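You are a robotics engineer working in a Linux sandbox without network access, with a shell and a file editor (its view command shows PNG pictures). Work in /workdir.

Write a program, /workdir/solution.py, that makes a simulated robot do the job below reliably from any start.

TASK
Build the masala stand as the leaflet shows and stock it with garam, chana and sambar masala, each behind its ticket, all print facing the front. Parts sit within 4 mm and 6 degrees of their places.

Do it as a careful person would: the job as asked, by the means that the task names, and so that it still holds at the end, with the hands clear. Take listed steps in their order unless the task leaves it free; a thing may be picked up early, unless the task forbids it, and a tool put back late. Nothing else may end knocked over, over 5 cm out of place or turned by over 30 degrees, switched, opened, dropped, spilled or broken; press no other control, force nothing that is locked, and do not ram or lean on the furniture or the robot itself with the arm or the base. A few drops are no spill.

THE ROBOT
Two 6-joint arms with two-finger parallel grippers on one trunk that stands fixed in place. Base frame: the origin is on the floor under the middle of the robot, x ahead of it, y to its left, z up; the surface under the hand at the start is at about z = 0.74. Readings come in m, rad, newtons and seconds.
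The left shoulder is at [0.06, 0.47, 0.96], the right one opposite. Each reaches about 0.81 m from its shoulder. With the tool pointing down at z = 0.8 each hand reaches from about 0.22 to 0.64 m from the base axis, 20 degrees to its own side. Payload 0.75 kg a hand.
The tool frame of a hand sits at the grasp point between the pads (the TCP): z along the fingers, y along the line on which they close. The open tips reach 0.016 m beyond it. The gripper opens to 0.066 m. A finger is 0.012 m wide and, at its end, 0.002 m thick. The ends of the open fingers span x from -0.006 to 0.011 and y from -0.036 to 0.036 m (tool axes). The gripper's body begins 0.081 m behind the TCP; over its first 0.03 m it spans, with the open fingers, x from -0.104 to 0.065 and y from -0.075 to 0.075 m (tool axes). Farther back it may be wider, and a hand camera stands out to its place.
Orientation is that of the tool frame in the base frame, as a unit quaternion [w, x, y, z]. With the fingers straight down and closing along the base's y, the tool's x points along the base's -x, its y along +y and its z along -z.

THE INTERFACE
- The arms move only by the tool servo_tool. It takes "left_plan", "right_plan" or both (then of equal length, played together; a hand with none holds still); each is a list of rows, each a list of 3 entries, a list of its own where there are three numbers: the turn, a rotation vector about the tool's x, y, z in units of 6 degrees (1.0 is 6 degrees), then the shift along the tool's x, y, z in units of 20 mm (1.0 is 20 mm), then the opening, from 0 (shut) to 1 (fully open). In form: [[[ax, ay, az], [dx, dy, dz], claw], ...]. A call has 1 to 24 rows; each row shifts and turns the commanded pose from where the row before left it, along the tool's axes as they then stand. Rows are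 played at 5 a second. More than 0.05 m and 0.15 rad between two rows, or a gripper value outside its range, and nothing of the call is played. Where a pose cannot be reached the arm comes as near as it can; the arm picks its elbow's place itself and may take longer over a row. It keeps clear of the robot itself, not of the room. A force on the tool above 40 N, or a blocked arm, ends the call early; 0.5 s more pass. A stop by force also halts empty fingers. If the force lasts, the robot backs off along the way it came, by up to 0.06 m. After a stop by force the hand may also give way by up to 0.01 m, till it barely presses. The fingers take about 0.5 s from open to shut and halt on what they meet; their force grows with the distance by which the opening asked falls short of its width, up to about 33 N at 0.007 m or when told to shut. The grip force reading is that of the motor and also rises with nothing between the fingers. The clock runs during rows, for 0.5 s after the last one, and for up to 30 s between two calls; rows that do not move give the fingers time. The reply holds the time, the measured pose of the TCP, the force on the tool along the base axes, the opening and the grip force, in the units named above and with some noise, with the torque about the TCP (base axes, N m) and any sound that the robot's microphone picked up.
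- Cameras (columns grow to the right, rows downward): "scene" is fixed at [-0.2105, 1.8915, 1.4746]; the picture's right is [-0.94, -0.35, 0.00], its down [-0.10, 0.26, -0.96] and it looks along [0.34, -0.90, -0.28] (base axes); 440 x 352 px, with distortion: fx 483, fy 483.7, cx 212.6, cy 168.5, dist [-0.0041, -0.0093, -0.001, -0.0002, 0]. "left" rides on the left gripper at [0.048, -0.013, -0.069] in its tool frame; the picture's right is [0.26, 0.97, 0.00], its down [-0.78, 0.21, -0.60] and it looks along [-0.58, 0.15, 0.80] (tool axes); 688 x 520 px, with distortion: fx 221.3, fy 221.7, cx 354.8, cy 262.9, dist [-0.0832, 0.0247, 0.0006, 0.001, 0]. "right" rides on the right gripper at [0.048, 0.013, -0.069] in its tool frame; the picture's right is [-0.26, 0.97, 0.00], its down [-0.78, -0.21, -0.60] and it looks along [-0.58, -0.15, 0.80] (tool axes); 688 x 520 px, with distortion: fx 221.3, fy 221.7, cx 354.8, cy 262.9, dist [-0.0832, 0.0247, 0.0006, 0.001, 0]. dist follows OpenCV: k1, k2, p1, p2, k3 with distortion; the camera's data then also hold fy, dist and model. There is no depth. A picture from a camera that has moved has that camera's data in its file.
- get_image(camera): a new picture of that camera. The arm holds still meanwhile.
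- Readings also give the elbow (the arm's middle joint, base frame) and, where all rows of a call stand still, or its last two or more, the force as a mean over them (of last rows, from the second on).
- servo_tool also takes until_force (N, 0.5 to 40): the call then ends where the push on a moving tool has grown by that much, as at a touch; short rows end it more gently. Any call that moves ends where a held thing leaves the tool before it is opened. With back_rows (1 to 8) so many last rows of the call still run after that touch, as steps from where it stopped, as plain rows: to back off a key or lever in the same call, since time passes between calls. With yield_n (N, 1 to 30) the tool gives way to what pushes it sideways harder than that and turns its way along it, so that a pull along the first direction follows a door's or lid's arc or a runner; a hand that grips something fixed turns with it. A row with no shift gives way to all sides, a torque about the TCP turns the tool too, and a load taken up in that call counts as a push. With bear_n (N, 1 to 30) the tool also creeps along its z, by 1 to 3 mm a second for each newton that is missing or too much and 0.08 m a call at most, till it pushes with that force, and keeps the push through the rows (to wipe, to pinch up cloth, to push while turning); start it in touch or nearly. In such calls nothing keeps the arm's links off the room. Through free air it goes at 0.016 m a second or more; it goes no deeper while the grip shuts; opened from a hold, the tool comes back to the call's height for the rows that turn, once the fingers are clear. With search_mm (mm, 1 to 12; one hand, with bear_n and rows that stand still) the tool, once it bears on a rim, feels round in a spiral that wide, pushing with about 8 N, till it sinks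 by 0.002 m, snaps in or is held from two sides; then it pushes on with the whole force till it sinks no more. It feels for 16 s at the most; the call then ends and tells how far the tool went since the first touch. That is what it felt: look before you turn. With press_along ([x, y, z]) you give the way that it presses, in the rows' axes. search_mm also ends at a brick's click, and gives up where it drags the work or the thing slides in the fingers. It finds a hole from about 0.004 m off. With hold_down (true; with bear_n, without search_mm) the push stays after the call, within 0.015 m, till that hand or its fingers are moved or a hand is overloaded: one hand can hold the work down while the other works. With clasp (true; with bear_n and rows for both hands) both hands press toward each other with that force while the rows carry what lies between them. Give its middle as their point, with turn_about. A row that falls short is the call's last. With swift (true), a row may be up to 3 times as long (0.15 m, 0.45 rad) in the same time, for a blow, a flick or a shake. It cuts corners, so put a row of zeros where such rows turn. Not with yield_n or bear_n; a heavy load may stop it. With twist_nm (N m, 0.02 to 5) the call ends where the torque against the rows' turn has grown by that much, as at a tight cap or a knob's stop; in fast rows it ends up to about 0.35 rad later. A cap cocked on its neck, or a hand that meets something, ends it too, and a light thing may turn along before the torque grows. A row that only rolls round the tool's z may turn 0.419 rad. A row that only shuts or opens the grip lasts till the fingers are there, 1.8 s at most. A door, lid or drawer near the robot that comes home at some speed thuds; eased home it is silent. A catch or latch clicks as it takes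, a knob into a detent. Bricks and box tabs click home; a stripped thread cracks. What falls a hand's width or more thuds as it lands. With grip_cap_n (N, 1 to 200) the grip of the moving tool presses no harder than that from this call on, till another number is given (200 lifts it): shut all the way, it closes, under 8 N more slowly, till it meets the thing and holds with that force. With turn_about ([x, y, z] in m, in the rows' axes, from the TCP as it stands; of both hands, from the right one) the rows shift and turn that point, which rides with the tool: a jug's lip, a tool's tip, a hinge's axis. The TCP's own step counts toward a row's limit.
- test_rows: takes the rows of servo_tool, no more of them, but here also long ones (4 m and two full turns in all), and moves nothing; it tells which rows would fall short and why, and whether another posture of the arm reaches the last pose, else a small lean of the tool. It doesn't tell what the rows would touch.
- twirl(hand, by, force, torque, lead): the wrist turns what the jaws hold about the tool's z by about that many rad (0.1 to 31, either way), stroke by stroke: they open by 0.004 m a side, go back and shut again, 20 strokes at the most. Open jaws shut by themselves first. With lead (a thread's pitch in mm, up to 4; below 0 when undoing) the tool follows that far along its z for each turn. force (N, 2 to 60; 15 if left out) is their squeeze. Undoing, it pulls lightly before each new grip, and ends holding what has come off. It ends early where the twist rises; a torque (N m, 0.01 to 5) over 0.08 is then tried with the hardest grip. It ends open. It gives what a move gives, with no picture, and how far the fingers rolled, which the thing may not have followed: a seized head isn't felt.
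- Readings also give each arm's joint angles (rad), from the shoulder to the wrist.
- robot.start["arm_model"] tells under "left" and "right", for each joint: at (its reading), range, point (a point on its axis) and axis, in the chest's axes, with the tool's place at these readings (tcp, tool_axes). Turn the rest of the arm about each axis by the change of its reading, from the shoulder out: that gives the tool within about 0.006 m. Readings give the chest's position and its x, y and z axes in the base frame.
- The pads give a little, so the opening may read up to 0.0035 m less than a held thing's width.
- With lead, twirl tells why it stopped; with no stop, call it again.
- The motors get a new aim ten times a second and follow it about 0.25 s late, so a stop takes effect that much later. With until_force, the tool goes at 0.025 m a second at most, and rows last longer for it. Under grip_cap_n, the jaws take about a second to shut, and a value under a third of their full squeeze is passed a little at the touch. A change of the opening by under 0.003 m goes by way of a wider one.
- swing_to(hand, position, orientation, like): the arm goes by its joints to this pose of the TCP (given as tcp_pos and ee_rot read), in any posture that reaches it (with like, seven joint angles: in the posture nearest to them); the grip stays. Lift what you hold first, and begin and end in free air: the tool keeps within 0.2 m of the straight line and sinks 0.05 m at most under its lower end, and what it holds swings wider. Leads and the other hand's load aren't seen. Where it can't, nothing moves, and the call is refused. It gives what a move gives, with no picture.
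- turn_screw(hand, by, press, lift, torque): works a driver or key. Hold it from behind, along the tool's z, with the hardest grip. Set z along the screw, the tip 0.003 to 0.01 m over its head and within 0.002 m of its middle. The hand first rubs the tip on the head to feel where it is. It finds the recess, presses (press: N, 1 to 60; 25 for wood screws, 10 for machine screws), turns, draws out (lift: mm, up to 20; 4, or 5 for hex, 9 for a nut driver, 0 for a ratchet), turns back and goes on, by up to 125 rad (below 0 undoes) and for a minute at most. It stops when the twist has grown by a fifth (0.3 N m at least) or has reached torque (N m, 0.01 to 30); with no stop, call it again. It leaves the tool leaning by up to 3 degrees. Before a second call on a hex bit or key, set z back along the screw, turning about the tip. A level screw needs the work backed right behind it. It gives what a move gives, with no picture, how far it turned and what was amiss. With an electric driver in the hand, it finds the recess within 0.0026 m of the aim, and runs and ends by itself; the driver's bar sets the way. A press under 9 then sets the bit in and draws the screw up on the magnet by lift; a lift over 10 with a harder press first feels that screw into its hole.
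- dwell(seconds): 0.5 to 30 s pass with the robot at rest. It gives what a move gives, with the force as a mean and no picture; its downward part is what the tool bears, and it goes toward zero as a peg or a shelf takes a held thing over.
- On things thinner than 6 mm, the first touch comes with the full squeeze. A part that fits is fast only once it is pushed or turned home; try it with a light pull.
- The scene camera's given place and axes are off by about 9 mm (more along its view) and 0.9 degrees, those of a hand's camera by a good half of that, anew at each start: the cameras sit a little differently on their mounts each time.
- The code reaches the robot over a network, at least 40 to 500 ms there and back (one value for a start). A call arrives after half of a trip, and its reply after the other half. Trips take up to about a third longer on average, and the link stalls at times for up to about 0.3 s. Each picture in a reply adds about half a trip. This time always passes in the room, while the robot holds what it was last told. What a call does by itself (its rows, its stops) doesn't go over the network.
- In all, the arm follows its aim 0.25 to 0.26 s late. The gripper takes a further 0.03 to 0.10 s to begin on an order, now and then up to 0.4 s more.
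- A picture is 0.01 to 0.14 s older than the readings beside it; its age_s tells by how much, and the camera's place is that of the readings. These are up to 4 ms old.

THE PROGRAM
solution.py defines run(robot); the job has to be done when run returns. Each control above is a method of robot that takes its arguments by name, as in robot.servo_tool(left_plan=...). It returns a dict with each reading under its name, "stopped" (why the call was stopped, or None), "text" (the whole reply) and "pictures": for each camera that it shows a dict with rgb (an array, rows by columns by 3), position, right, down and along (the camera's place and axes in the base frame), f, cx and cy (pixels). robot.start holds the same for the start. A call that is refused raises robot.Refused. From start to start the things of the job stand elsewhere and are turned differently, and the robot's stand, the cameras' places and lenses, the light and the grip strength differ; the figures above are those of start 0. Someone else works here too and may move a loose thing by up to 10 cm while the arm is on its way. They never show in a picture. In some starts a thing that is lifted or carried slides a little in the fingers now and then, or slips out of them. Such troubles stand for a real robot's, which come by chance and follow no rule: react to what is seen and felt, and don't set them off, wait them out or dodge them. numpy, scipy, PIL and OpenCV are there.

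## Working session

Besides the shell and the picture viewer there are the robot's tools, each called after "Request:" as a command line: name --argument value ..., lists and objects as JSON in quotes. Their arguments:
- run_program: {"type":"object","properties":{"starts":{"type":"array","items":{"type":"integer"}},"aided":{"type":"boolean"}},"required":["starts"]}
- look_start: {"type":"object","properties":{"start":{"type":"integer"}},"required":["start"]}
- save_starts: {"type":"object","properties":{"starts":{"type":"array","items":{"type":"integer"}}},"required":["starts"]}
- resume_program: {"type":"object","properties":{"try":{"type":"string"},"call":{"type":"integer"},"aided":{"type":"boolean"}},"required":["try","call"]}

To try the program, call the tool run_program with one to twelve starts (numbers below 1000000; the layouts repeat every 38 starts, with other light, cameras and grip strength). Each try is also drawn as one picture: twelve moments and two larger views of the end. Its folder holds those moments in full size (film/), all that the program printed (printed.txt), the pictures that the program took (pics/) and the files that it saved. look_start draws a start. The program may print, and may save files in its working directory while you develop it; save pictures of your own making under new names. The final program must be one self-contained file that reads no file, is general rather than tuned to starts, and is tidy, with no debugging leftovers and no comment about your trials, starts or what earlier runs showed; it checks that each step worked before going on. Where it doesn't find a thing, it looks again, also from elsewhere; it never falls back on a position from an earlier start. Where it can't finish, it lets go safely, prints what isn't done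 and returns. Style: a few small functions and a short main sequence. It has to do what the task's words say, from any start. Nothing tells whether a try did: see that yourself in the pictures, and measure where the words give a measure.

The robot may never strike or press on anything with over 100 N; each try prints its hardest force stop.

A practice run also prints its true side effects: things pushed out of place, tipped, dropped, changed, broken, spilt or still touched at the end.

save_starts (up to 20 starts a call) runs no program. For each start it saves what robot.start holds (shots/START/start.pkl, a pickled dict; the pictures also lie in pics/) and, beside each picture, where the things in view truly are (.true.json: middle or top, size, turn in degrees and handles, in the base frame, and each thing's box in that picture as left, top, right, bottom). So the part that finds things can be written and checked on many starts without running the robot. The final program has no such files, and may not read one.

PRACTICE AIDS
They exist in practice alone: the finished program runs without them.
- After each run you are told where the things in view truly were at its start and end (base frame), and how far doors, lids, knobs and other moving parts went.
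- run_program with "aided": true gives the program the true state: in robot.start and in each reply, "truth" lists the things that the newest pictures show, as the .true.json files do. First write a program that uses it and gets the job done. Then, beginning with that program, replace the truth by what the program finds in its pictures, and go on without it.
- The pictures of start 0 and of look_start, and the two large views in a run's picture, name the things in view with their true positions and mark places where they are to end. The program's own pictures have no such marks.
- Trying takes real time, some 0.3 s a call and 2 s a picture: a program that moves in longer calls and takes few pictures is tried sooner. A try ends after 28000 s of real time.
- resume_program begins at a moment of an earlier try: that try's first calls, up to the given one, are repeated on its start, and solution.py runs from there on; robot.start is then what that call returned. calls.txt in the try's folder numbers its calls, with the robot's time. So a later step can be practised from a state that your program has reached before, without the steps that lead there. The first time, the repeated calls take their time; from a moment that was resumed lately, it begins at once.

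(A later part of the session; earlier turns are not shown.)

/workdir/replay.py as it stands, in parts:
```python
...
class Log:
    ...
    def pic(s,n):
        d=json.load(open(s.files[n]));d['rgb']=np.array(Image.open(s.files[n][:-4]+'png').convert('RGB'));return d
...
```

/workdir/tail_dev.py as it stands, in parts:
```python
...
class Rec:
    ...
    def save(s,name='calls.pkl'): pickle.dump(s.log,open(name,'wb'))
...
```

```bash
cd /workdir && cat src/y_dev.py tail_dev.py t56.py t48.py; ls runs/035_start219 | head -20; ls runs/035_start219/pics | wc -l
```

```text
def note(*words, **more):
    NOTE(*words, **more)


def NOTE(*words, **more):
    pass


# ---------------------------------------------------------------- development only
import pickle, sys, time, traceback, types
np.set_printoptions(precision=1, suppress=True, linewidth=200)
LIMIT_CALLS, LIMIT_S = 1700, 6000
class Enough(BaseException): pass
class Rec:
    def __init__(s,robot): s._r=robot;s.start=robot.start;s.Refused=robot.Refused;s.log=[('start',{},robot.start)];s.t0=time.time()
    def __getattr__(s,n):
        def call(**k):
            if len(s.log)>LIMIT_CALLS or time.time()-s.t0>LIMIT_S: raise Enough()
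            r=getattr(s._r,n)(**k);s.log.append((n,k,{a:b for a,b in r.items() if a!='pictures'}))
            if r.get('stopped') or heard(r): print(len(s.log)-1,'!!',r.get('stopped'),heard(r),flush=True)
            return r
        return call
    def truth(s): return next((r['truth'] for n,k,r in s.log[::-1] if r.get('truth')),[])
    def save(s,name='calls.pkl'): pickle.dump(s.log,open(name,'wb'))
def fmt(e): return ' '.join(f'{x:.1f}' for x in e[:3]*1e3)+' | '+' '.join(f'{x:.1f}' for x in e[3:]/DEG)
def overlay(v,things):
    im=v.rgb.copy()
    for k,t in enumerate(things):
        for u in v.project(v.edge_points(t,things,6)[0]): cv2.circle(im,tuple(np.round(u*16).clip(-1e5,1e5).astype(int)),12,[(0,255,255),(0,255,0),(255,255,255),(255,0,255)][k%4],-1,cv2.LINE_AA,4)
    return im[::-1,::-1,::-1]
def watch(room,pics=True):
    n=[0];t0=time.time()
    def tell(what,views=(),hits=None,error=None,chain=None,seat=None,before=None,thing=None,fit=None,views_all=None,bias=None,**k):
        robot=room.hands[0].robot;s=f'{len(robot.log)-1:3d} {what}'
        if what=='slid':
            if np.abs(before-thing.local).max()<1e-4: return
            s+=f' {thing.name} {fit:.2f} '+fmt(to_vector(inv(thing.pivot)@inv(before)@thing.local@thing.pivot))
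        if seat:
            TRUEWORD[0]=seat.name.split()[-1];s=f'{len(robot.log)-1:3d} ==== {seat.name} {seat.local[:2,3]*1e3} t={time.time()-t0:.0f} cpu={time.process_time():.0f}';keep(room,f'k{len(robot.log)-1}')
        if views_all is not None and what!='surveyed':
            for k,view in enumerate(views_all): cv2.imwrite(f'r{len(robot.log)-1:04d}_{k}.jpg',overlay(view,room.things))
        if views: n[0]+=1;s=f'{len(robot.log)-1:3d} o{n[0]}'
        for view in views:
            if pics: cv2.imwrite(f'o{n[0]:03d}{view.arm.name[0]}.jpg',overlay(view,room.things))
            d=to_vector(inv(view.arm.true_pose(view.q))@view.arm.pose)*1e3
            s+=f' {view.arm.name[0]} d{np.linalg.norm(d[:3]):.0f}/{np.linalg.norm(d[3:]):.0f}'
        if hits: s+=' '+' '.join(f'{t.name[:4]}{"*"*(t.carrier in room.hands)}:{share(h):.2f}/{len(h)}' for t,h in hits.items() if t.carrier in room.hands or t.name=='base' and len(h)>20 or len(h)>40 and share(h)<.45)
        if error is not None: s+=' '+fmt(error)
        if bias is not None: s+=' b '+fmt(np.r_[bias,0,0,0]).split('|')[0]
        if what=='surveyed' or what.startswith(('stretch','inspect','TROUBLE')): keep(room,f'{"t" if what[0]=="T" else "k"}{len(robot.log)-1}')
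        if chain: s+=' '+' '.join(f'({(g@PAD)[0,3]*1e3:.0f},{(g@PAD)[2,3]*1e3:.0f},{np.degrees(np.arccos(-g[2,2].clip(-1,1))):.0f},cam{"up" if g[2,0]>0 else "dn"})' for h,g in chain)
        if error is not None: s+=' '+' '.join(f'{h.name[0]}:w{h.width*1e3:.1f} F'+','.join(f'{x:.0f}' for x in h.force) for h in room.hands if h.held or h.opening==0)
        if what.split()[0] in('hover','left','stuck') and robot.log[-1][2].get('truth'): s+='  TRUE '+true_rel(robot,TRUEWORD[0])
        if what.startswith('TROUBLE'): s+=' || '+' '.join(str(r['stopped'])+str(heard(r)) for _,_,r in robot.log[-3:] if r.get('stopped') or heard(r))
        print(s,flush=True)
    def safe(*a,**k):
        try: tell(*a,**k)
        except Exception: print('note failed',a,traceback.format_exc(limit=-1))
    globals()['NOTE']=safe
TRUEWORD=['divider']
def as_core():
    core=sys.modules['core']=types.ModuleType('core');core.__dict__.update(globals())
    for v in(Thing,Room,Hand,Arm,View,Seat,Shape): v.__module__='core'
def keep(room,name):
    passes,room.passes=room.passes,{}
    saved=[(h.robot,h.reply,h.__dict__.get('view')) for h in room.hands]
    for h in room.hands: h.robot=None;h.reply=None;h.view=None
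    names={id(v):k for k,v in globals().items() if isinstance(v,Shape)}
    class P(pickle.Pickler):
        def persistent_id(s,o): return names.get(id(o)) if isinstance(o,Shape) else None
    try: P(open(name+'.pkl','wb')).dump(room)
    finally:
        room.passes=passes
        for h,r in zip(room.hands,saved): h.robot,h.reply,h.view=r
def heard(r): return [l for l in r['text'].split('\n') if any(w in l for w in('went','sound','click','thud','hear','micro'))]
def true_rel(robot,name):
    T=robot.truth();b=next((t for t in T if 'stand base' in t['name']),None)
    if b is None: return 'no base in truth'
    B=inv(planar(*b['centre'][:2],b['yaw']*DEG));out=[]
    for t in T:
        p=apply(B,t['centre'])*1e3
        if name in t['name'] and abs(p[0])<170 and abs(p[1])<135: out.append(f"{t['name'].split()[-1]}({p[0]:.0f},{p[1]:.0f}) foot {t['foot_top_z'][0]*1e3-740:.0f} top {t['foot_top_z'][1]*1e3-740:.0f} yaw {(t['yaw']-b['yaw']+180)%360-180:.0f} tilt {t['tilt']}")
    return '; '.join(out)
job=run
def run(robot):
    robot=Rec(robot);as_core();cv2.setNumThreads(1)
    globals()['NOTE']=lambda what,room=None,**k: watch(room)
    try:
        job(robot);print(len(robot.log)-1,'DONE')
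    except (Exception,Enough): traceback.print_exc(file=sys.stdout)
    robot.save()
    print(' '*2500)
from replay import *
class U(pickle.Unpickler):
    def persistent_load(s,k): return getattr(core,k)
room=U(open('runs/032_start163/t455.pkl','rb')).load()
rail=room.named('rail')[0];seat=room.steps[1][0]
print(rail.carrier.name,to_vector(inv(seat.goal(room.base,rail.pose))@rail.pose).round(4))
for pose in (rail.pose,seat.goal(room.base,rail.pose),seat.goal(room.base,rail.pose)@shift(z=.014),seat.goal(room.base,rail.pose)@shift(z=.007)@turn(1,-.048)):
    rail.put(pose,room.base)
    p=plan(room,rail,seat.stations(room,rail),room.loose())
    print(p.cost,[(h.name,((g@PAD)[:3,3]*1e3).round(),np.degrees(np.arccos(-g[2,2])).round()) for h,g in p.chain],p.chain and p.source.access(*p.chain[0]))
import glob,re,sys,collections,numpy as np
rows=collections.defaultdict(list)
for f in sorted(glob.glob(f'runs/{sys.argv.pop(1)}_*/printed.txt')):
    cur=None;name=''
    for l in open(f):
        w=l.split()
        if len(w)<2: continue
        if w[1]=='====': name=' '.join(x for x in w[2:4] if x.isalpha()).split()[-1];name='box' if name in('garam','chana','sambar') else name
        m=re.search(r'F(-?\d+),(-?\d+),(-?\d+)',l)
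        if w[1]=='hover': cur=[f.split('/')[1][-3:],w[0],int(m[3]),float(w[4]),[]];new=True
        elif w[1] in('down','sweep','stuck','there') and cur and m and ' b ' in l or w[1] in('stuck','there') and cur:
            if new: rows[name].append(cur);new=False
            cur[4].append((w[1],float(w[4]),int(m[3])-cur[2],float(w[7])))
        elif w[1] in('left','TROUBLE') and cur: cur[4].append((w[1],0,0,0));cur=None
for name in sys.argv[1:]:
    print(name)
    for s,n,F,z,st in rows[name]:
        if name=='box' and len([1 for x in st if x[0]in('sweep','stuck')])==0 and max(x[2] for x in st[:-3])<5: continue
        print(s,n,f'{z:.0f}[{F}]',*[{'down':f'{z:.0f}:{F}','sweep':f'~{z:.0f}:{F}','stuck':f'S{z:.0f}'+(f'/{p:.0f}°' if abs(p)>1.5 else ''),'there':f'T{z:.0f}'+(f'/{p:.0f}°' if abs(p)>1.5 else ''),'left':'','TROUBLE':'FAIL'}[k] for k,z,F,p in st])
calls.pkl
calls.txt
film
film.png
k1050.pkl
k1225.pkl
k171.pkl
k212.pkl
k249.pkl
k300.pkl
k363.pkl
k431.pkl
k464.pkl
k495.pkl
k539.pkl
k579.pkl
k616.pkl
k65.pkl
k651.pkl
k688.pkl
850
```

```bash
cd /workdir && for r in 029 030 031 032 033 035; do ls runs | grep -q "^${r}_" && python t48.py $r sign; done 2>&1 | cut -c1-230 | head -70; cd runs/035_start219; python ../../mont.py 2 1 o203l.jpg o203r.jpg o210l.jpg o210r.jpg 2>&1 | head; ls v 2>/dev/null; cat ../../mont.py
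```

```text
sign
sign
t78 1372 25[-1] 16:0 9:0 1:0 
sign
sign
156 971 24[0] 14:-1 4:-1 1:0 S1 
161 1071 30[-1] 22:1 16:0 7:1 1:9 T0 
166 1094 29[-1] 16:-1 6:0 -0:8 T-0 
169 1341 27[-1] 20:0 13:0 7:0 1:4 T0 
174 1077 25[1] 12:-2 5:-1 2:-2 T2 
177 1271 26[0] 19:0 11:-1 5:-2 0:2 T0 
185 998 26[0] 17:1 10:-1 2:-1 -0:0 S0 
sign
190 1034 29[-1] 22:1 14:1 4:1 1:12 S2 
196 1044 28[-1] 22:1 14:0 7:1 2:1 -1:1 S-0 
200 1082 24[0] 17:2 12:0 4:0 1:0 S1 
202 1045 23[0] 14:-2 7:-2 2:0 T2 
sign
205 1066 30[1] 23:-2 15:-1 10:-2 4:-2 1:1 T1 
206 1006 24[-1] 13:0 4:1 0:0 T1 
208 1155 25[-1] 18:-1 11:0 6:0 -0:4 T-0 
211 1001 26[0] 19:0 11:-1 4:-1 2:7 S2 
213 1095 20[0] 9:0 1:1 T1 
214 991 24[-2] 18:1 6:2 0:12 S1 
216 1202 27[-1] 19:0 13:0 6:0 -0:7 S1 
217 1136 22[0] 21:3 S21 21:4 S21 21:6 S22 ~16:0 9:0 2:0 2:6 S2 
219 1072 25[0] 20:2 20:1 S20 20:1 S20 20:6 S20 ~19:2 S20 ~20:1 S20 ~15:1 ~19:5 S20 FAIL
219 1104 28[-1] 20:7 S20 ~20:1 S21 ~22:-2 S21 ~20:2 S21 ~21:0 S20 FAIL
219 1131 30[0] 20:3 20:10 S20 ~20:1 S21 ~20:0 S21 ~20:4 S20 ~20:4 S21 FAIL
219 1159 27[-1] 20:4 20:10 S20 ~20:2 S21 ~20:3 S21 ~18:3 S18 ~23:11 S24 FAIL
219 1187 28[0] 20:0 11:0 2:0 2:5 S2 
226 1160 27[0] 12:0 -0:0 T0 
import sys,glob
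from PIL import Image,ImageDraw
def mont(files,out,cols=3,scale=1.0,rot=True,crop=None):
    ims=[]
    for f in files:
        im=Image.open(f).convert('RGB') if isinstance(f,str) else Image.fromarray(f)
        if rot: im=im.rotate(180)
        if crop: im=im.crop(crop)
        im=im.resize((int(im.width*scale),int(im.height*scale)),Image.LANCZOS)
        if isinstance(f,str): ImageDraw.Draw(im).text((3,3),f.split('/')[-1],fill=(0,255,255))
        ims.append(im)
    w,h=max(i.width for i in ims),max(i.height for i in ims);W=Image.new('RGB',(w*min(cols,len(ims)),h*((len(ims)+cols-1)//cols)))
    for i,im in enumerate(ims): W.paste(im,(i%cols*w,i//cols*h))
    W.save(out)
if __name__=='__main__':
    mont(sys.argv[3:],"/workdir/v/a.png",int(sys.argv[1]),float(sys.argv[2]),rot=not sys.argv[3].endswith("jpg"))
```

View /workdir/v/a.png

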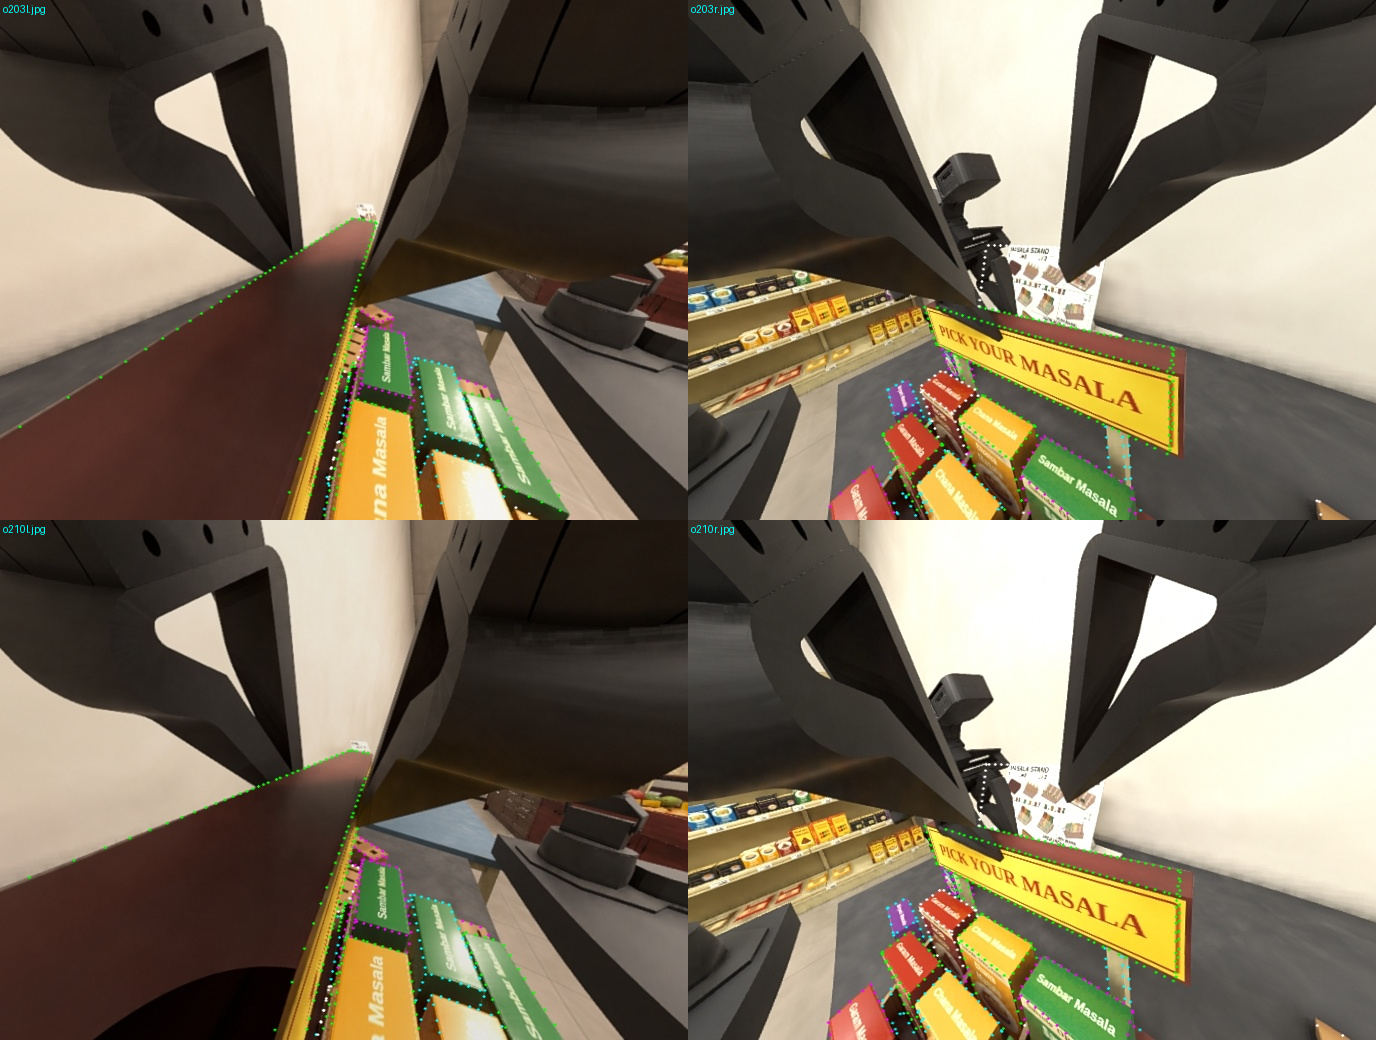

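```bash
cd /workdir && cat src/d_view.py src/e_fit.py
```

```text
# ---------------------------------------------------------------- pictures

# One finger, in mm from the middle of its pad: straight edges of its outline, and points around it.
FINGER_EDGES = np.array([[(-4.2, 0.8, 9.2), (-24.9, 6.5, -49.0)], [(8.8, 4.0, 10.5), (18.0, 24.3, -35.8)],
                         [(0.4, 0.1, 14.9), (5.6, 0.2, 15.2)], [(-19.2, 7.9, -66.7), (-19.2, 7.9, -76.9)]]) * MM
FINGER_PARTS = np.array([
    [(-2, -1, 17), (7, -1, 17), (10, 5, 12), (-26, 5, -49), (-21, 7, -79), (20, 26, -34), (31, 6, -52), (18, 7, -79)],
    [(31, 6, -52), (31, 21, -51), (25, 32, -44), (17, 33, -34), (21, 6, -29), (18, 31, -79), (18, 7, -79), (-21, 7, -79)]]) * MM


# Ranges of hue, saturation and brightness, all against the colour of the wall; and for colours that glare washes out, theirs then.
COLOURS = {"maroon": [(-15, 12), (0.2, 0.57), (0.2, 0.9)], "wood": [(22, 39), (0.25, 0.72), (0.2, 1.1)],
           "cream": [(45, 230), (0.02, 0.3), (0.9, 2)], "garam": [(-10, 15), (0.55, 1), (0.3, 2)],
           "chana": [(35, 60), (0.5, 1), (0.4, 2)], "sambar": [(105, 155), (0.3, 1), (0.15, 2)],
           "other": [(170, 300), (0.35, 1), (0.3, 2)], "table": [(-60, 300), (0, 0.22), (0.12, 0.68)]}
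IN_GLARE = {"garam": [(-15, 20), (0.35, 1), (1, 2)], "chana": [(42, 72), (0.3, 1), (0.9, 2)]}


def both_fingers(points, width):
    points = points + (0, width / 2, 0)
    return np.stack([points, points * (1, -1, 1)])


@functools.cache
def finger_shape(width_mm):
    return Shape(*both_fingers(FINGER_PARTS, width_mm * MM).reshape(4, -1, 3))


class View:
    """A picture from a hand's camera, and where it was taken."""

    def __init__(self, arm, picture, width):
        self.arm, self.rgb, self.width = arm, picture["rgb"], width
        self.lens = [picture[key] for key in ("f", "fy", "cx", "cy", "dist")]
        given = shift(*picture["position"])
        given[:3, :3] = np.c_[picture["right"], picture["down"], picture["along"]]
        self.q = arm.backward(from_vector(to_vector(given)) @ inv(arm.given_mount))
        self.drift, self.slack = np.eye(4), np.zeros(6)
        self.free = np.zeros(self.rgb.shape[:2], np.uint8)
        self.free[4:-80, 4:-4] = 1
        for finger in apply(inv(arm.mount), both_fingers(FINGER_PARTS, width)).reshape(4, -1, 3):
            outline = cv2.convexHull(self.pixels(finger).clip(-4000, 4000).astype(np.int32))
            cv2.fillConvexPoly(self.free, outline, 0)
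        self.place()

    def place(self):
        self.camera = self.drift @ self.arm.camera_pose(self.q) @ from_vector(self.slack)

    def pixels(self, points):
        """Where points, given in the camera's axes, show in the picture."""
        fx, fy, cx, cy, (k1, k2, p1, p2, k3) = self.lens
        depth = np.maximum(points[..., 2], 0.002)
        x, y = points[..., 0] / depth, points[..., 1] / depth
        r = np.minimum(x * x + y * y, 6)
        bulge = 1 + r * (k1 + r * (k2 + r * k3))
        return np.stack([fx * (x * bulge + 2 * p1 * x * y + p2 * (r + 2 * x * x)) + cx,
                         fy * (y * bulge + 2 * p2 * x * y + p1 * (r + 2 * y * y)) + cy], -1)

    def project(self, points):
        return self.pixels(apply(inv(self.camera), points))

    def shows(self, pixels):
        return sample(self.free, pixels, cv2.INTER_NEAREST) > 0

    def visible(self, points, things):
        """Which of the points are neither behind a finger nor behind one of the things."""
        pixels, eye = self.project(points), self.camera[:3, 3]
        seen = ((pixels > 4) & (pixels < np.subtract(self.free.shape[::-1], (5, 80)))).all(1)
        fingers = Thing("fingers", finger_shape(round(self.width / MM)), self.camera @ inv(self.arm.mount))
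        for thing in [fingers] + [thing for thing in things if thing.name != self.arm.name]:
            back = inv(thing.pose)
            seen[seen] = ~thing.shape.hides(apply(back, eye), apply(back, points[seen]))
        return seen

    def find_edges(self, pixels, normals, radius):
        """How far along each normal the likeliest edge lies, and whether there is one."""
        steps = np.arange(-radius - 1, radius + 1.1, 0.5)
        line = pixels[:, None] + steps[:, None] * normals[:, None]
        aside = (normals[:, ::-1] * (1, -1))[:, None]
        profile = (sample(self.smooth, line + aside) + sample(self.smooth, line - aside)) / 2
        slope = np.linalg.norm(profile[:, 2:] - profile[:, :-2], axis=2)
        before, here, after = slope[:, :-2], slope[:, 1:-1], slope[:, 2:]
        peaks = (here >= before) & (here > after) & (here > 3)
        merit = peaks * np.sqrt(np.minimum(here, 25)) * np.exp(-(steps[2:-2] / radius) ** 2)
        best = np.arange(len(merit)), merit.argmax(1)
        fine = 0.25 * (before - after)[best] / np.minimum((before - 2 * here + after)[best], -1e-6)
        return steps[2:-2][best[1]] + fine.clip(-0.25, 0.25), peaks.any(1)

    def edge_rates(self, points, ways):
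        """For edge points: how a small motion moves each across its edge, its pixel, and the edge's normal there."""
        pixels = self.project(points)
        rates = np.stack([self.project(points + 1e-5 * e) - pixels for e in np.eye(3)], -1) / 1e-5
        along = (rates @ ways[..., None])[..., 0]
        normals = along[:, ::-1] * (-1, 1) / (np.linalg.norm(along, axis=1, keepdims=True) + 1e-9)
        pull = (normals[:, None] @ rates)[:, 0]
        return np.c_[pull, np.cross(points, pull)], pixels, normals

    def match(self, points, ways, radius):
        rows, pixels, normals = self.edge_rates(points, ways)
        return (rows, *self.find_edges(pixels, normals, radius))

    @property
    @functools.lru_cache(10)
    def smooth(self):
        return cv2.GaussianBlur(16 * np.sqrt(self.rgb + np.float32(8)), (0, 0), 0.6)

    def colour_masks(self):
        hsv = cv2.cvtColor(cv2.GaussianBlur(self.rgb, (0, 0), 0.7) / self.arm.white, cv2.COLOR_RGB2HSV)
        hsv[..., 0] = (hsv[..., 0] + 60) % 360 - 60
        within = lambda ranges: np.packbits(cv2.inRange(hsv, *np.float32(ranges).T), axis=1)
        return {colour: within(ranges) | within(IN_GLARE.get(colour, ranges)) for colour, ranges in COLOURS.items()}

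    def coloured(self, colour):
        return np.float32(np.unpackbits(self.colour_masks[colour], axis=1, count=self.rgb.shape[1]))

    @property
    @functools.lru_cache(10)
    def edge_distance(self):
        """For each of eight directions, how far each pixel is from an edge that runs that way, in quarter pixels."""
        dx, dy = (cv2.Sobel(self.smooth, cv2.CV_32F, *order) for order in ((1, 0), (0, 1)))
        edges = cv2.Canny(dx.astype(np.int16), dy.astype(np.int16), 14, 28, L2gradient=True) > 0
        way = np.arctan2(-2 * (dx * dy).sum(2), (dy * dy - dx * dx).sum(2)) / (2 * np.pi) * 8
        maps = [cv2.distanceTransform(np.uint8(~edges | (np.abs((way - k + 4) % 8 - 4) > 0.9)), cv2.DIST_L2, 3) for k in range(8)]
        return np.uint8(np.minimum(maps, 15) * 4 + 0.5)

    def edge_points(self, thing, scene, spacing=5):
        """The visible edge points of a thing, thinned out to about this spacing in pixels."""
        points, ways = apply(thing.pose, thing.shape.edges[0]), thing.shape.edges[1] @ thing.pose[:3, :3].T
        rays = points - self.camera[:3, 3]
        seen_length = np.linalg.norm(np.cross(rays, ways), axis=1) / (rays ** 2).sum(1) * EDGE_STEP * self.lens[0]
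        keep = np.flatnonzero(np.diff(np.cumsum(seen_length) // spacing, prepend=-1))
        keep = keep[self.visible(points[keep], {thing, *scene})]
        return points[keep], ways[keep]


def sample(image, pixels, how=cv2.INTER_LINEAR):
    grid = pixels.astype(np.float32).reshape(-1, pixels.shape[-2], 2)
    if pixels.ndim == 2 and len(pixels) > 30000:
        return np.concatenate([sample(image, part, how) for part in np.array_split(pixels, 2)])
    return cv2.remap(image, grid, None, how).reshape(pixels.shape[:-1] + image.shape[2:])


def fit_mount(arm, views):
    """Finds where the camera truly sits on the hand, from the fingers' outline against the wall."""
    parts = [np.linspace(0, 1, n)[:, None] for n in (30, 30, 4, 8)]
    line = np.concatenate([a + s * (b - a) for (a, b), s in zip(FINGER_EDGES, parts)])
    ways = both_fingers(np.concatenate([(b - a) + 0 * s for (a, b), s in zip(FINGER_EDGES, parts)]), 0).reshape(-1, 3)
    inner_side = np.outer((1, -1), np.repeat((1, 0, 0, 1), [len(s) for s in parts])).ravel()
    outlines = [both_fingers(line, view.width).reshape(-1, 3) for view in views]
    grid = np.array(list(itertools.product(np.arange(-21, 22, 1.5) * MM, repeat=3)))
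    cost = 0
    for view, outline in zip(views, outlines):
        grey = cv2.GaussianBlur(view.rgb.max(2), (0, 0), 1)
        dark = grey < 0.45 * np.percentile(grey, 85)
        distance = np.maximum(ndimage.distance_transform_edt(dark), ndimage.distance_transform_edt(~dark))
        nearness = np.float32(12 - distance.clip(0, 12))
        cost += sum(sample(nearness, view.pixels(apply(inv(arm.given_mount), point - grid))) for point in outline[::3])
    mount = shift(*grid[cost.argmax()]) @ arm.given_mount
    prior = np.diag(np.r_[[0.01] * 3, [0.006] * 3] ** -2)
    for radius in (8, 6, 4, 3, 2, 2, 2):
        matrix, target = prior.copy(), prior @ to_vector(inv(mount) @ arm.given_mount)
        for view, outline in zip(views, outlines):
            view.camera = mount
            rows, offsets, found = view.match(outline, ways, radius)
            rows, open_to_view = -rows @ twist_map(mount), inner_side * mount[1, 3] < view.width / 2 + 0.007
            weights = found * open_to_view / (1 + (3 * offsets / radius) ** 2)
            matrix += rows.T * weights @ rows
            target += rows.T * weights @ offsets
        mount = mount @ from_vector(np.linalg.solve(matrix, target))
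    return mount, np.mean((found & (np.abs(offsets) < 1))[open_to_view])


# ---------------------------------------------------------------- fitting shapes to pictures

def spread(along, height, tip, yaw):
    """How far something may be off, in mm and degrees, along and about its own axes."""
    return np.array([along * MM, along * MM, height * MM, tip * DEG, tip * DEG, yaw * DEG]) + 1e-7


FIXED, STEADY, ON_TABLE = spread(0, 0, 0, 0), spread(0.4, 0.4, 0.07, 0.07), spread(10, 0, 0, 10)
IN_RACK, LOOSE = spread(0.5, 0.1, 0.7, 0.5), spread(3, 3, 3, 3)


def camera_rates(view):
    """How the view's camera moves with each of its arm's errors."""
    arm = view.arm
    back = inv(arm.camera_pose(view.q))
    steps = np.eye(len(arm.errors)) * 1e-6
    return np.array([to_vector(arm.camera_pose(view.q, arm.errors + step) @ back) for step in steps]).T / 1e-6


def adjust(views, spreads, scene=(), radii=(4, 3, 2, 1.5), slack=STEADY, arms=()):
    """Moves things, cameras and the errors of the named arms until the edges agree with the pictures.

    spreads names the things to fit. Returns for each, at each of its visible edge points, whether an edge is there."""
    things, scene = list(spreads), {*spreads, *scene}
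    widths = [*spreads.values()] + [slack] * len(views) + [ERROR_SPREAD] * len(arms)
    scale = np.concatenate(widths)
    column = dict(zip([*things, *views, *arms], np.split(np.arange(len(scale)), np.cumsum([len(w) for w in widths]))))
    state = np.concatenate([np.zeros(6 * len(things))] + [view.slack for view in views] + [arm.errors for arm in arms])
    present = {view.arm: view for view in views if view.q is view.arm.q}

    def motion(item):
        """How a thing or a view's camera moves with the unknowns."""
        rates, item = np.zeros((6, len(scale))), present.get(item, item)
        if item in column:
            rates[:, column[item]] = twist_map(item.camera if item in views else item.pose @ item.pivot)
        if item in views and item.arm in arms:
            rates[:, column[item.arm]] = camera_rates(item)
        return rates + motion(item.carrier) if isinstance(item, Thing) else rates

    for radius in radii:
        terms, hits = [], {thing: [] for thing in things}
        for view in views:
            own = motion(view)
            for thing in things:
                points, ways = view.edge_points(thing, scene)
                if len(points):
                    rows, offsets, found = view.match(points, ways, radius)
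                    hits[thing] += list(found & (np.abs(offsets) < 0.8))
                    terms.append((motion(thing) - own, rows[found], offsets[found]))
        step = np.zeros(len(scale))
        for softness in (radius, radius / 2, radius / 4):
            matrix, target = np.diag(scale ** -2), -state * scale ** -2
            for rates, rows, offsets in terms:
                weighted = rows.T / (1 + ((offsets - rows @ (rates @ step)) / softness) ** 2)
                matrix += rates.T @ (weighted @ rows) @ rates
                target += rates.T @ (weighted @ offsets)
            step = scale * np.linalg.solve(matrix * np.outer(scale, scale), scale * target)
        state = state + step
        for thing in things:
            thing.local = thing.local @ thing.pivot @ from_vector(step[column[thing]]) @ inv(thing.pivot)
        for arm in arms:
            arm.errors = state[column[arm]]
        for view in views:
            view.slack = state[column[view]]
            view.place()
        for arm, view in present.items():
            arm.drift = view.camera @ inv(arm.camera_pose(view.q))
    return hits


def share(hits):
    return sum(hits) / (len(hits) + 5)


def scan(thing, views, scene, reach, step, turns, tolerance):
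    """Slides and turns a thing, with what rides on it, over the table or in the grip; returns its best pose at each turn, best first."""
    start, results = thing.pose, []
    plane = start @ thing.pivot @ turn(0, np.pi / 2 * isinstance(thing.carrier, Arm))
    line = np.arange(-reach, reach + step / 2, step)
    moves = np.array([(x, y, 0) for x in line for y in line]) @ plane[:3, :3].T
    group = thing.group(scene)
    for angle in turns:
        thing.put(plane @ turn(2, angle) @ inv(plane) @ start, thing.carrier)
        total, count = np.zeros(len(moves)), 10
        for view, member in itertools.product(views, group):
            points, ways = view.edge_points(member, {*scene, *group}, spacing=10)
            if len(points):
                along = view.project(points + 1e-4 * ways) - view.project(points)
                way = np.round(np.arctan2(along[:, 1], along[:, 0]) / np.pi * 8).astype(int) % 8
                u, v = np.moveaxis(view.project(points + moves[:, None]).round().astype(int), -1, 0)
                u, v = u.clip(0, view.free.shape[1] - 1), v.clip(0, view.free.shape[0] - 1)
                near = 1 - np.minimum(view.edge_distance[way, v, u] / np.float32(4 * tolerance), 1)
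                total += np.where(view.free[v, u], near, 0.25).sum(1)
                count += len(points)
        results.append((total.max() / count, shift(*moves[total.argmax()]) @ thing.pose))
    thing.put(start, thing.carrier)
    return [pose for _, pose in sorted(results, key=lambda result: -result[0])]


def best_fit(thing, views, scene, trials):
    """Fits a thing from each trial (pose, spread, head start) with the cameras held, and keeps the best; returns its share."""
    fits = []
    for pose, freedom, bonus in trials:
        thing.put(pose, thing.carrier)
        hits = adjust(views, dict.fromkeys(thing.group(scene), FIXED) | {thing: freedom}, scene, (4, 3, 2, 1.5), FIXED)
        fit = share(sum(hits.values(), []))
        fits.append((fit + bonus, fit, thing.local))
    _, fit, thing.local = max(fits, key=lambda option: option[0])
    return fit


def lock_on(base, view, turns):
    """Finds the base near its pose in a view whose camera may be far off; returns how well, and where it shows."""
    best = 0, base.pose
    for pose in scan(base, [view], [], 0.048, 0.004, turns, 7)[:6]:
        trial = Thing(base.name, base.shape, pose)
        hits = adjust([view], {trial: spread(20, 15, 3, 6)}, [], (8, 7, 6, 5, 4, 3, 2, 2), FIXED)[trial]
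        if share(hits) > best[0] and len(hits) > 150:
            best = share(hits), trial.pose
    return best
```

```bash
cd /workdir && cat replay.py t51.py; grep -n "PRINTS" -r src | head; sed -n 1,149p src/f_find.py
```

```text
"""pictures and readings of a logged run, by call number"""
import sys,glob,json,os,re,pickle; sys.path.insert(0,'/workdir')
from core import *
import core,devrun
from PIL import Image
class Log:
    def __init__(s,run):
        s.run=run;s.L=pickle.load(open(f'/workdir/runs/{run}/calls.pkl','rb'));s.text=open(f'/workdir/runs/{run}/printed.txt').read().split('\n')
        files=[f for f in sorted(glob.glob(f'/workdir/runs/{run}/pics/*.json'),key=lambda f:int(os.path.basename(f).split('_')[0])) if 'true' not in f and '/000_' not in f]
        s.files=dict(zip([i for i,l in enumerate(s.L) if l[0]=='get_image'],files))
    def pic(s,n):
        d=json.load(open(s.files[n]));d['rgb']=np.array(Image.open(s.files[n][:-4]+'png').convert('RGB'));return d
    def room(s,k):
        class U(pickle.Unpickler):
            def persistent_load(s,k): return getattr(core,k)
        r=U(open(f'/workdir/runs/{s.run}/k{k}.pkl','rb')).load()
        return r[0] if isinstance(r,tuple) else r['room'] if isinstance(r,dict) else r
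    def set(s,room,n):
        j=max(i for i in range(n+1) if s.L[i][0]!='get_image')
        for h in room.hands: h.read(s.L[j][2])
    def view(s,room,n):
        h=room.hands[s.L[n][1]['camera']=='right'];j=max(i for i in range(n+1) if s.L[i][0]!='get_image');h.read(s.L[j][2])
        v=View(h,s.pic(n),h.width);h.q,v.drift=v.q,h.drift;v.place();h.view=v;return v
    def truth(s,n): return next(r['truth'] for _,_,r in s.L[n::-1] if r.get('truth'))
    def gauge(s):
        """true -> own frame"""
        k=min(int(os.path.basename(f)[1:-4]) for f in glob.glob(f'/workdir/runs/{s.run}/k*.pkl'));room=s.room(k)
        P=np.array([t['centre'][:2] for t in s.L[0][2]['truth']]);A=np.array([t.pose[:2,3] for t in room.things]);D=np.linalg.norm(P[:,None]-A,axis=2);Q=A[D.argmin(1)];P,Q=P[D.min(1)<.015],Q[D.min(1)<.015]
        p,q=P-P.mean(0),Q-Q.mean(0);a=np.arctan2((p[:,0]*q[:,1]-p[:,1]*q[:,0]).sum(),(p*q).sum())
        return planar(*Q.mean(0),a,0)@shift(*-P.mean(0))
"""finished stands: rectified fronts of all printed parts, from the last pictures"""
from t50 import *
rows=[]
for run in sys.argv[1:]:
    log=Log(run);n=int(next(l for l in log.text if ' inspect ' in l).split()[0]);room=log.room(n)
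    for h in room.hands: h.drift=np.eye(4)
    ns=[k for k in log.files if k<=n];views=[log.view(room,k) for k in ns[-10:]]
    stand=room.base.group(room.things);align(room,views,{},stand)
    row=np.zeros((112,82*9+62*3+310,3),np.uint8);x=0;txt=[]
    for t in sorted([t for t in stand if t.shape in PRINTS],key=lambda t:(t.shape.high[0],t.local[0,3].round(2),t.local[1,3])):
        R=[(r,side) for v in views for side in(1,-1) if (r:=rect(v,t,side,room.things)) and r[1].mean()>.08]
        F=[r for r,side in R if side>0]
        if F:
            im,vis,w=max(F,key=lambda r:r[2]*r[1].mean());im=np.where(vis[...,None],im,im//4)
        elif R: im,vis,w=max([r for r,_ in R],key=lambda r:r[2]*r[1].mean());im=np.where(vis[...,None],im,im//4).copy();cv2.putText(im,'BACK',(1,60),0,.5,(255,0,255))
        else: im=np.zeros((5,80,3),np.uint8)
        row[:im.shape[0],x:x+im.shape[1]]=im;x+=im.shape[1]+1;txt.append(f'{facing(t,views,room.things):.1f}')
    rows.append(row);print(run,*txt)
Image.fromarray(np.vstack(rows)).save('v/a.png')
src/l_seat.py:101:    note(f"facing {facing(thing, [each.view for each in room.hands], room.scene()) if thing.shape in PRINTS else 0:.1f}")
src/k_act.py:88:    if stood and thing.shape in PRINTS and thing.pose[2, 2] > 0.9:
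src/f_find.py:13:PRINTS = {BOX: (block(range(-30, 31, 6), [-19], (100, 103, 106)), block((-30, -27, 27, 30), [-19], (56, 60, 64, 68)), (2, 0, 3), -0.3),
src/f_find.py:120:    marked, plain = PRINTS[thing.shape][:2]
src/f_find.py:133:    change, bar = PRINTS[thing.shape][2:]
src/f_trace.py:111:        printed = np.clip(facing(thing, views, scene), -1, 1) if thing.shape in PRINTS else 0
# ---------------------------------------------------------------- finding things

CELL = 0.003
GRID_X, GRID_Y = np.arange(0.12, 1.0, CELL), np.arange(-0.87, 0.87, CELL)
# For each kind: its shape, its colour, and the height at which a cut through it shows that colour from all sides.
KINDS = {"base": (BASE, "maroon", 0.05), "sign": (SIGN, "maroon", 0.07), "rail": (RAIL, "cream", 0.02),
         "divider rack": (DIVIDER_RACK, "wood", 0.022), "ticket rack": (TICKET_RACK, "wood", 0.02),
         "post rack": (POST_RACK, "wood", 0.04), **{colour: (BOX, colour, 0.11) for colour in (*LANES, "other")}}
RACKED = {"divider rack": ("divider", DIVIDER, [planar(x * MM, 0, 90 * DEG, 0.006) for x in (-54, -18, 18, 54)]),
          "ticket rack": ("ticket", TICKET, [shift(0, y * MM, 0.006) for y in (-40, 0, 40)]),
          "post rack": ("post", POST, [shift(0, y * MM, 0.006) for y in (-25, 25)])}
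# Points that are printed on a thing's front, points to compare them with, and a weighing of their colours that passes a bar where there is print.
PRINTS = {BOX: (block(range(-30, 31, 6), [-19], (100, 103, 106)), block((-30, -27, 27, 30), [-19], (56, 60, 64, 68)), (2, 0, 3), -0.3),
          TICKET: (block(range(-12, 13, 3), [-2], (20, 24, 28)), block((-26, -23, 23, 26), [-2], (20, 25, 30)), (0, 0, 12), 1),
          SIGN: (block(range(-120, 121, 20), [-12], (15, 55)), block(range(-120, 121, 20), [0], [70]), (0, 4, -4), 1.1)}


def on_chart(points):
    """Where points lie on a map of the table, as column and row."""
    return (points[..., 1::-1] - (GRID_Y[0], GRID_X[0])) / CELL


def votes(views, colour, height, scene=()):
    """A map of the level at this height: the share of the views in which each cell has the colour."""
    cells = np.stack(np.meshgrid(GRID_X, GRID_Y, [TABLE + height], indexing="ij"), -1)[:, :, 0]
    yes, seen = np.zeros((2, *cells.shape[:2]), np.float32)
    for view in views:
        rays = cells - view.camera[:3, 3]
        steep = (-rays[..., 2] / np.linalg.norm(rays, axis=2) - 0.35).clip(0)
        pixels = view.project(cells)
        weight = steep * view.shows(pixels)
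        yes += weight * sample(view.coloured(colour), pixels)
        seen += weight
    for thing in scene:
        if thing.pose[2, 3] + thing.shape.high[2] > TABLE + height - 0.03:
            outline = on_chart(apply(thing.pose, thing.shape.corners))
            cv2.fillConvexPoly(yes, cv2.convexHull(outline.round().astype(np.int32)), 0)
    return yes / (seen + 0.03)


def candidates(views, kind, scene, count):
    """Poses at which a patch of the kind's colour and size lies, likeliest first."""
    shape, colour, height = KINDS[kind]
    chart = cv2.morphologyEx(votes(views, colour, height, scene), cv2.MORPH_CLOSE, np.ones((7, 7) if kind in RACKED else (5, 5)))
    half = shape.high[:2]
    line = np.arange(-(size := int((np.hypot(*half) + 0.012) / CELL)), size + 1) * CELL
    score = way = np.zeros_like(chart)
    for angle in np.arange(0, 180, 3 if half[0] > 0.1 else 6) * DEG:
        local = np.stack(np.meshgrid(line, line, indexing="ij"), -1) @ turn(2, angle)[:2, :2]
        outside = (np.abs(local) - half).max(2)
        inner, ring = outside < 0, (outside > 0.003) & (outside < 0.012)
        match = cv2.filter2D(chart, -1, np.float32(inner / inner.sum() - 0.6 * ring / ring.sum()))
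        score, way = np.maximum(score, match), np.where(match > score, angle, way)
    for _ in range(count):
        i, j = np.unravel_index(score.argmax(), score.shape)
        if score[i, j] < 0.15:
            return
        yield planar(GRID_X[i], GRID_Y[j], way[i, j])
        score[np.hypot(GRID_X[:, None] - GRID_X[i], GRID_Y - GRID_Y[j]) < 0.035] = 0


def pin_down(thing, views, scene, reach, turns):
    """Settles a thing, with what rides on it, from a rough pose; returns how well it fits the pictures."""
    views = sorted(views, key=lambda view: -len(view.edge_points(thing, [])[0]))[:5]
    thing.put(scan(thing, views, scene, reach, 0.0015, np.array(turns) * DEG, 4)[0], thing.carrier)
    hits = adjust(views, dict.fromkeys(thing.group(scene), FIXED) | {thing: ON_TABLE}, scene, (3, 2, 2, 1.5))
    return np.mean([share(hit) for member, hit in hits.items() if member is thing or len(hit) > 25])


def tint(thing, views, scene, colour):
    """How much of the rim of a thing's top shows this colour."""
    points = apply(thing.pose, block((-0.8, -0.4, 0, 0.4, 0.8), (-0.7, 0.7), (1,)) / MM * thing.shape.high)
    hits = [sample(view.coloured(colour), view.project(points))[view.visible(points, scene)] for view in views]
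    return np.concatenate(hits + [[0]]).mean()


def confirm(thing, views, scene, wide):
    """Settles a thing near its rough pose; returns how well it fits, or 0 unless the pictures and the other things bear it out."""
    reach, sway = (0.033, 33) if wide else (0.012, 6)
    turns = [a + b for a in ((0, 180) if thing.shape is DIVIDER_RACK else (0,)) for b in range(-sway, sway + 1, 3)]
    fit = pin_down(thing, views, scene, reach, turns)
    others = [other for other in scene if not other.rides(thing)]
    overlaps = Obstacles(others).gap([(thing.shape, thing.pose)]) < -0.002
    repeats = any(np.linalg.norm((other.pose - thing.pose)[:3, 3]) < 0.015 for other in others)
    return fit * (fit > 0.6 and not overlaps and not repeats and tint(thing, views, scene, KINDS[thing.name][1]) > 0.15)


def discover(views, kind, scene, wanted, wide):
    """Adds to the scene up to so many things of a kind that the views show."""
    for pose in candidates(views, kind, scene, wanted + (5 if wide else 2)):
        group = [Thing(kind, KINDS[kind][0], pose)]
        if kind in RACKED:
            name, shape, seats = RACKED[kind]
            group += [Thing(name, shape, seat, group[0]) for seat in seats]
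        if confirm(group[0], views, scene + group, wide):
            scene += group
            wanted -= 1
            if not wanted:
                return


def relocate(thing, views, scene):
    """Finds a thing that has been moved over the table, taking it to be turned as little as can be."""
    old = thing.pose
    found = [pose for pose in candidates(views, thing.name, [other for other in scene if not other.rides(thing)], 4)
             if np.linalg.norm(pose[:2, 3] - old[:2, 3]) < 0.25]
    for wide in (False, True):
        fits = [(0, old)]
        for pose in [old] + found:
            thing.local = pose @ turn(2, np.pi * (pose[:3, 0] @ old[:3, 0] < 0))
            fits.append((confirm(thing, views, scene, wide), thing.local))
        fit, thing.local = max(fits, key=lambda option: option[0])
        if fit:
            return True
    return False


def faces(thing, views, scene):
    """For each sight of a broad face: how plainly it shows (below zero for the back), and its colours where print would be and beside."""
    marked, plain = PRINTS[thing.shape][:2]
    for view, side in itertools.product(views, (1, -1)):
        pose = thing.pose @ turn(2, (1 - side) * np.pi / 2)
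        ray = view.camera[:3, 3] - apply(pose, marked.mean(0))
        if -ray @ pose[:3, 1] > 0.15 * np.linalg.norm(ray):
            groups = [points[view.visible(points, scene)] for points in (apply(pose, marked), apply(pose, plain))]
            if min(map(len, groups)) > 3:
                colours = [sample(view.rgb, view.project(points)).mean(0) / view.arm.white for points in groups]
                yield -side * ray @ pose[:3, 1] / (ray @ ray), *[colour / colour.max() for colour in colours]


def facing(thing, views, scene):
    """Above zero as far as the views show print on the thing's front, below as far as on its back."""
    change, bar = PRINTS[thing.shape][2:]
    return sum(weight * np.clip((marked - plain) @ change - bar, -1, 1) for weight, marked, plain in faces(thing, views, scene))


def greenness(thing, views, scene):
    red, green, _ = sum(abs(weight) * plain for weight, _, plain in faces(thing, views, scene))
    return green / red


def find_table(views, scene):
    corners = np.concatenate([apply(thing.pose, thing.shape.corners) for thing in scene])
    table = Thing("table", TABLE_TOP, planar(corners[:, 0].min() + 0.32, (corners[:, 1].min() + corners[:, 1].max()) / 2, 0))
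    table.local = scan(table, views, scene, 0.12, 0.004, np.arange(-2, 3) * DEG, 5)[0]
    adjust(views, {table: ON_TABLE}, scene, (6, 4, 3, 2))
    return table
```

```bash
cd /workdir && cat t50.py; grep -n "sign" runs/035_start219/printed.txt | head -30 | cut -c1-140; python - <<'E'
from PIL import Image
import glob,json,os
from replay import *
log=Log('035_start219')
ims=[]
for n in (1106,1107,1134,1135,1192,1193):
    p=log.pic(n);print(n,log.L[n][1]);
    if log.L[n][1]['camera']=='right':
        im=Image.fromarray(p['rgb']).rotate(180).crop((220,280,540,480)).resize((960,600),Image.BICUBIC);ims.append(im)
W=Image.new('RGB',(960,600*len(ims[:2])))
for i,im in enumerate(ims[::2]): W.paste(im,(0,600*i))
W.save('v/a.png')
E
```

```text
from t46 import *
def rect(view,t,side,scene,k=1):
    w,d,h=t.shape.high
    xs=np.arange(-w,w,.001/k)+.0005/k;zs=np.arange(h,0,-.001/k)-.0005/k
    P=np.stack(np.broadcast_arrays(xs[None],-d,zs[:,None]),-1)
    pose=t.pose@turn(2,(1-side)*np.pi/2);W=apply(pose,P.reshape(-1,3))
    ray=view.camera[:3,3]-apply(pose,(0,-d,h/2));c=-ray@pose[:3,1]/np.linalg.norm(ray)
    if c<.15: return None
    vis=view.visible(W,scene).reshape(P.shape[:2])
    im=sample(view.rgb,view.project(W).reshape(*P.shape[:2],2))
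    return im,vis,c/np.linalg.norm(ray)
if __name__=='__main__':
    log,room,views=load('032_start180');k=71
    views=[log.view(room,n) for n in log.files if n<=k][4:]
    rows=[]
    for t in room.named('sambar')+room.named('chana')[:1]+room.named('garam')[:1]:
        for side in(1,-1):
            R=[(r,i,v) for i,v in enumerate(views) if (r:=rect(v,t,side,room.things)) and r[1].mean()>.15]
            R.sort(key=lambda r:-r[0][2]*r[0][1].mean());row=np.zeros((112,82*14,3),np.uint8)
            for j,((im,vis,w),i,v) in enumerate(R[:14]):
                im=np.where(vis[...,None],im,im//4).copy();f=[round(float(a*np.clip((m-p)@PRINTS[BOX][2]-1,-1,1)),1) for a,m,p in faces(t,[v],room.things)]
                cv2.putText(im,f'{i} {f[0] if f else ""}',(1,106),0,.35,(255,0,255));row[:im.shape[0],j*82:j*82+im.shape[1]]=im
            rows.append(row)
        print(t.name,t.pose[:2,3]*1e3,facing(t,views,room.things))
    Image.fromarray(np.vstack(rows)).save('v/a.png')
3: 65 pull left (-22, -83, 30, 14, 0) to [0.379, 0.046, -1.447] 0.550 ['sign', 'rail']
4: 65 plan -0.3 sign l (0,54,0,camdn)
6: 71 place sign 0.91 -0.9 -0.0 0.0 | -0.0 0.0 -0.2 
8: 75 place sign 0.94 1.2 0.1 0.0 | 0.0 0.0 0.1 
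10: 77 plan -0.7 sign l (-1,53,0,camdn)
11: 81 o3 l d1/6 sign*:0.91/174
357:587 o103 l d0/7 sign:0.41/41 othe:0.44/43 gara:0.27/46
700:1050 ==== sign [  0. 105.] t=2783 cpu=187
701:1050 plan 1.3 sign l (0,54,28,camdn)
703:1053 place sign 0.95 -5.9 1.1 0.0 | -0.0 0.0 0.2 
705:1057 place sign 0.90 1.2 -0.1 -0.0 | 0.0 -0.0 0.1 
707:1060 plan 0.2 sign l (-1,54,28,camdn)
709:1068 o193 l d2/7 r d3/5 base:0.68/98 samb:0.44/106 sign*:0.55/237
710:1068 slid sign 0.75 7.1 0.1 -0.2 | -0.1 -1.8 -0.1
714:1072 o194 l d2/8 r d4/8 base:0.70/92 divi:0.39/51 samb:0.41/105 sign*:0.76/241
718:1076 o195 l d3/7 r d4/9 base:0.78/86 samb:0.42/109 sign*:0.80/239
721:1079 o196 l d2/7 r d4/9 base:0.78/82 samb:0.42/109 sign*:0.78/236
724:1082 o197 l d2/8 r d4/10 base:0.71/78 sign*:0.76/235
727:1085 o198 l d2/6 r d4/8 base:0.74/82 divi:0.45/51 sign*:0.81/231
730:1088 o199 l d2/8 r d4/8 base:0.76/77 sign*:0.79/228
734:1092 o200 l d2/6 r d4/9 base:0.74/82 samb:0.41/106 sign*:0.73/216
736:1093 TROUBLE the sign does not go in || 
737:1093 plan 0.1 sign l (3,59,38,camdn)
739:1100 o201 l d2/5 r d2/4 base:0.69/24 sign*:0.73/250
743:1104 o202 l d2/6 r d2/4 base:0.61/26 sign*:0.78/248
746:1107 o203 l d2/6 r d3/5 base:0.66/27 sign*:0.74/245
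749:1110 o204 l d2/6 r d3/3 base:0.53/25 sign*:0.80/245
752:1113 o205 l d2/5 r d2/4 base:0.60/25 sign*:0.76/246
755:1116 o206 l d2/6 r d3/3 base:0.53/25 sign*:0.76/242
758:1119 o207 l d2/5 r d3/4 base:0.62/24 sign*:0.73/241
1106 {'camera': 'left'}
1107 {'camera': 'right'}
1134 {'camera': 'left'}
1135 {'camera': 'right'}
1192 {'camera': 'left'}
1193 {'camera': 'right'}
```

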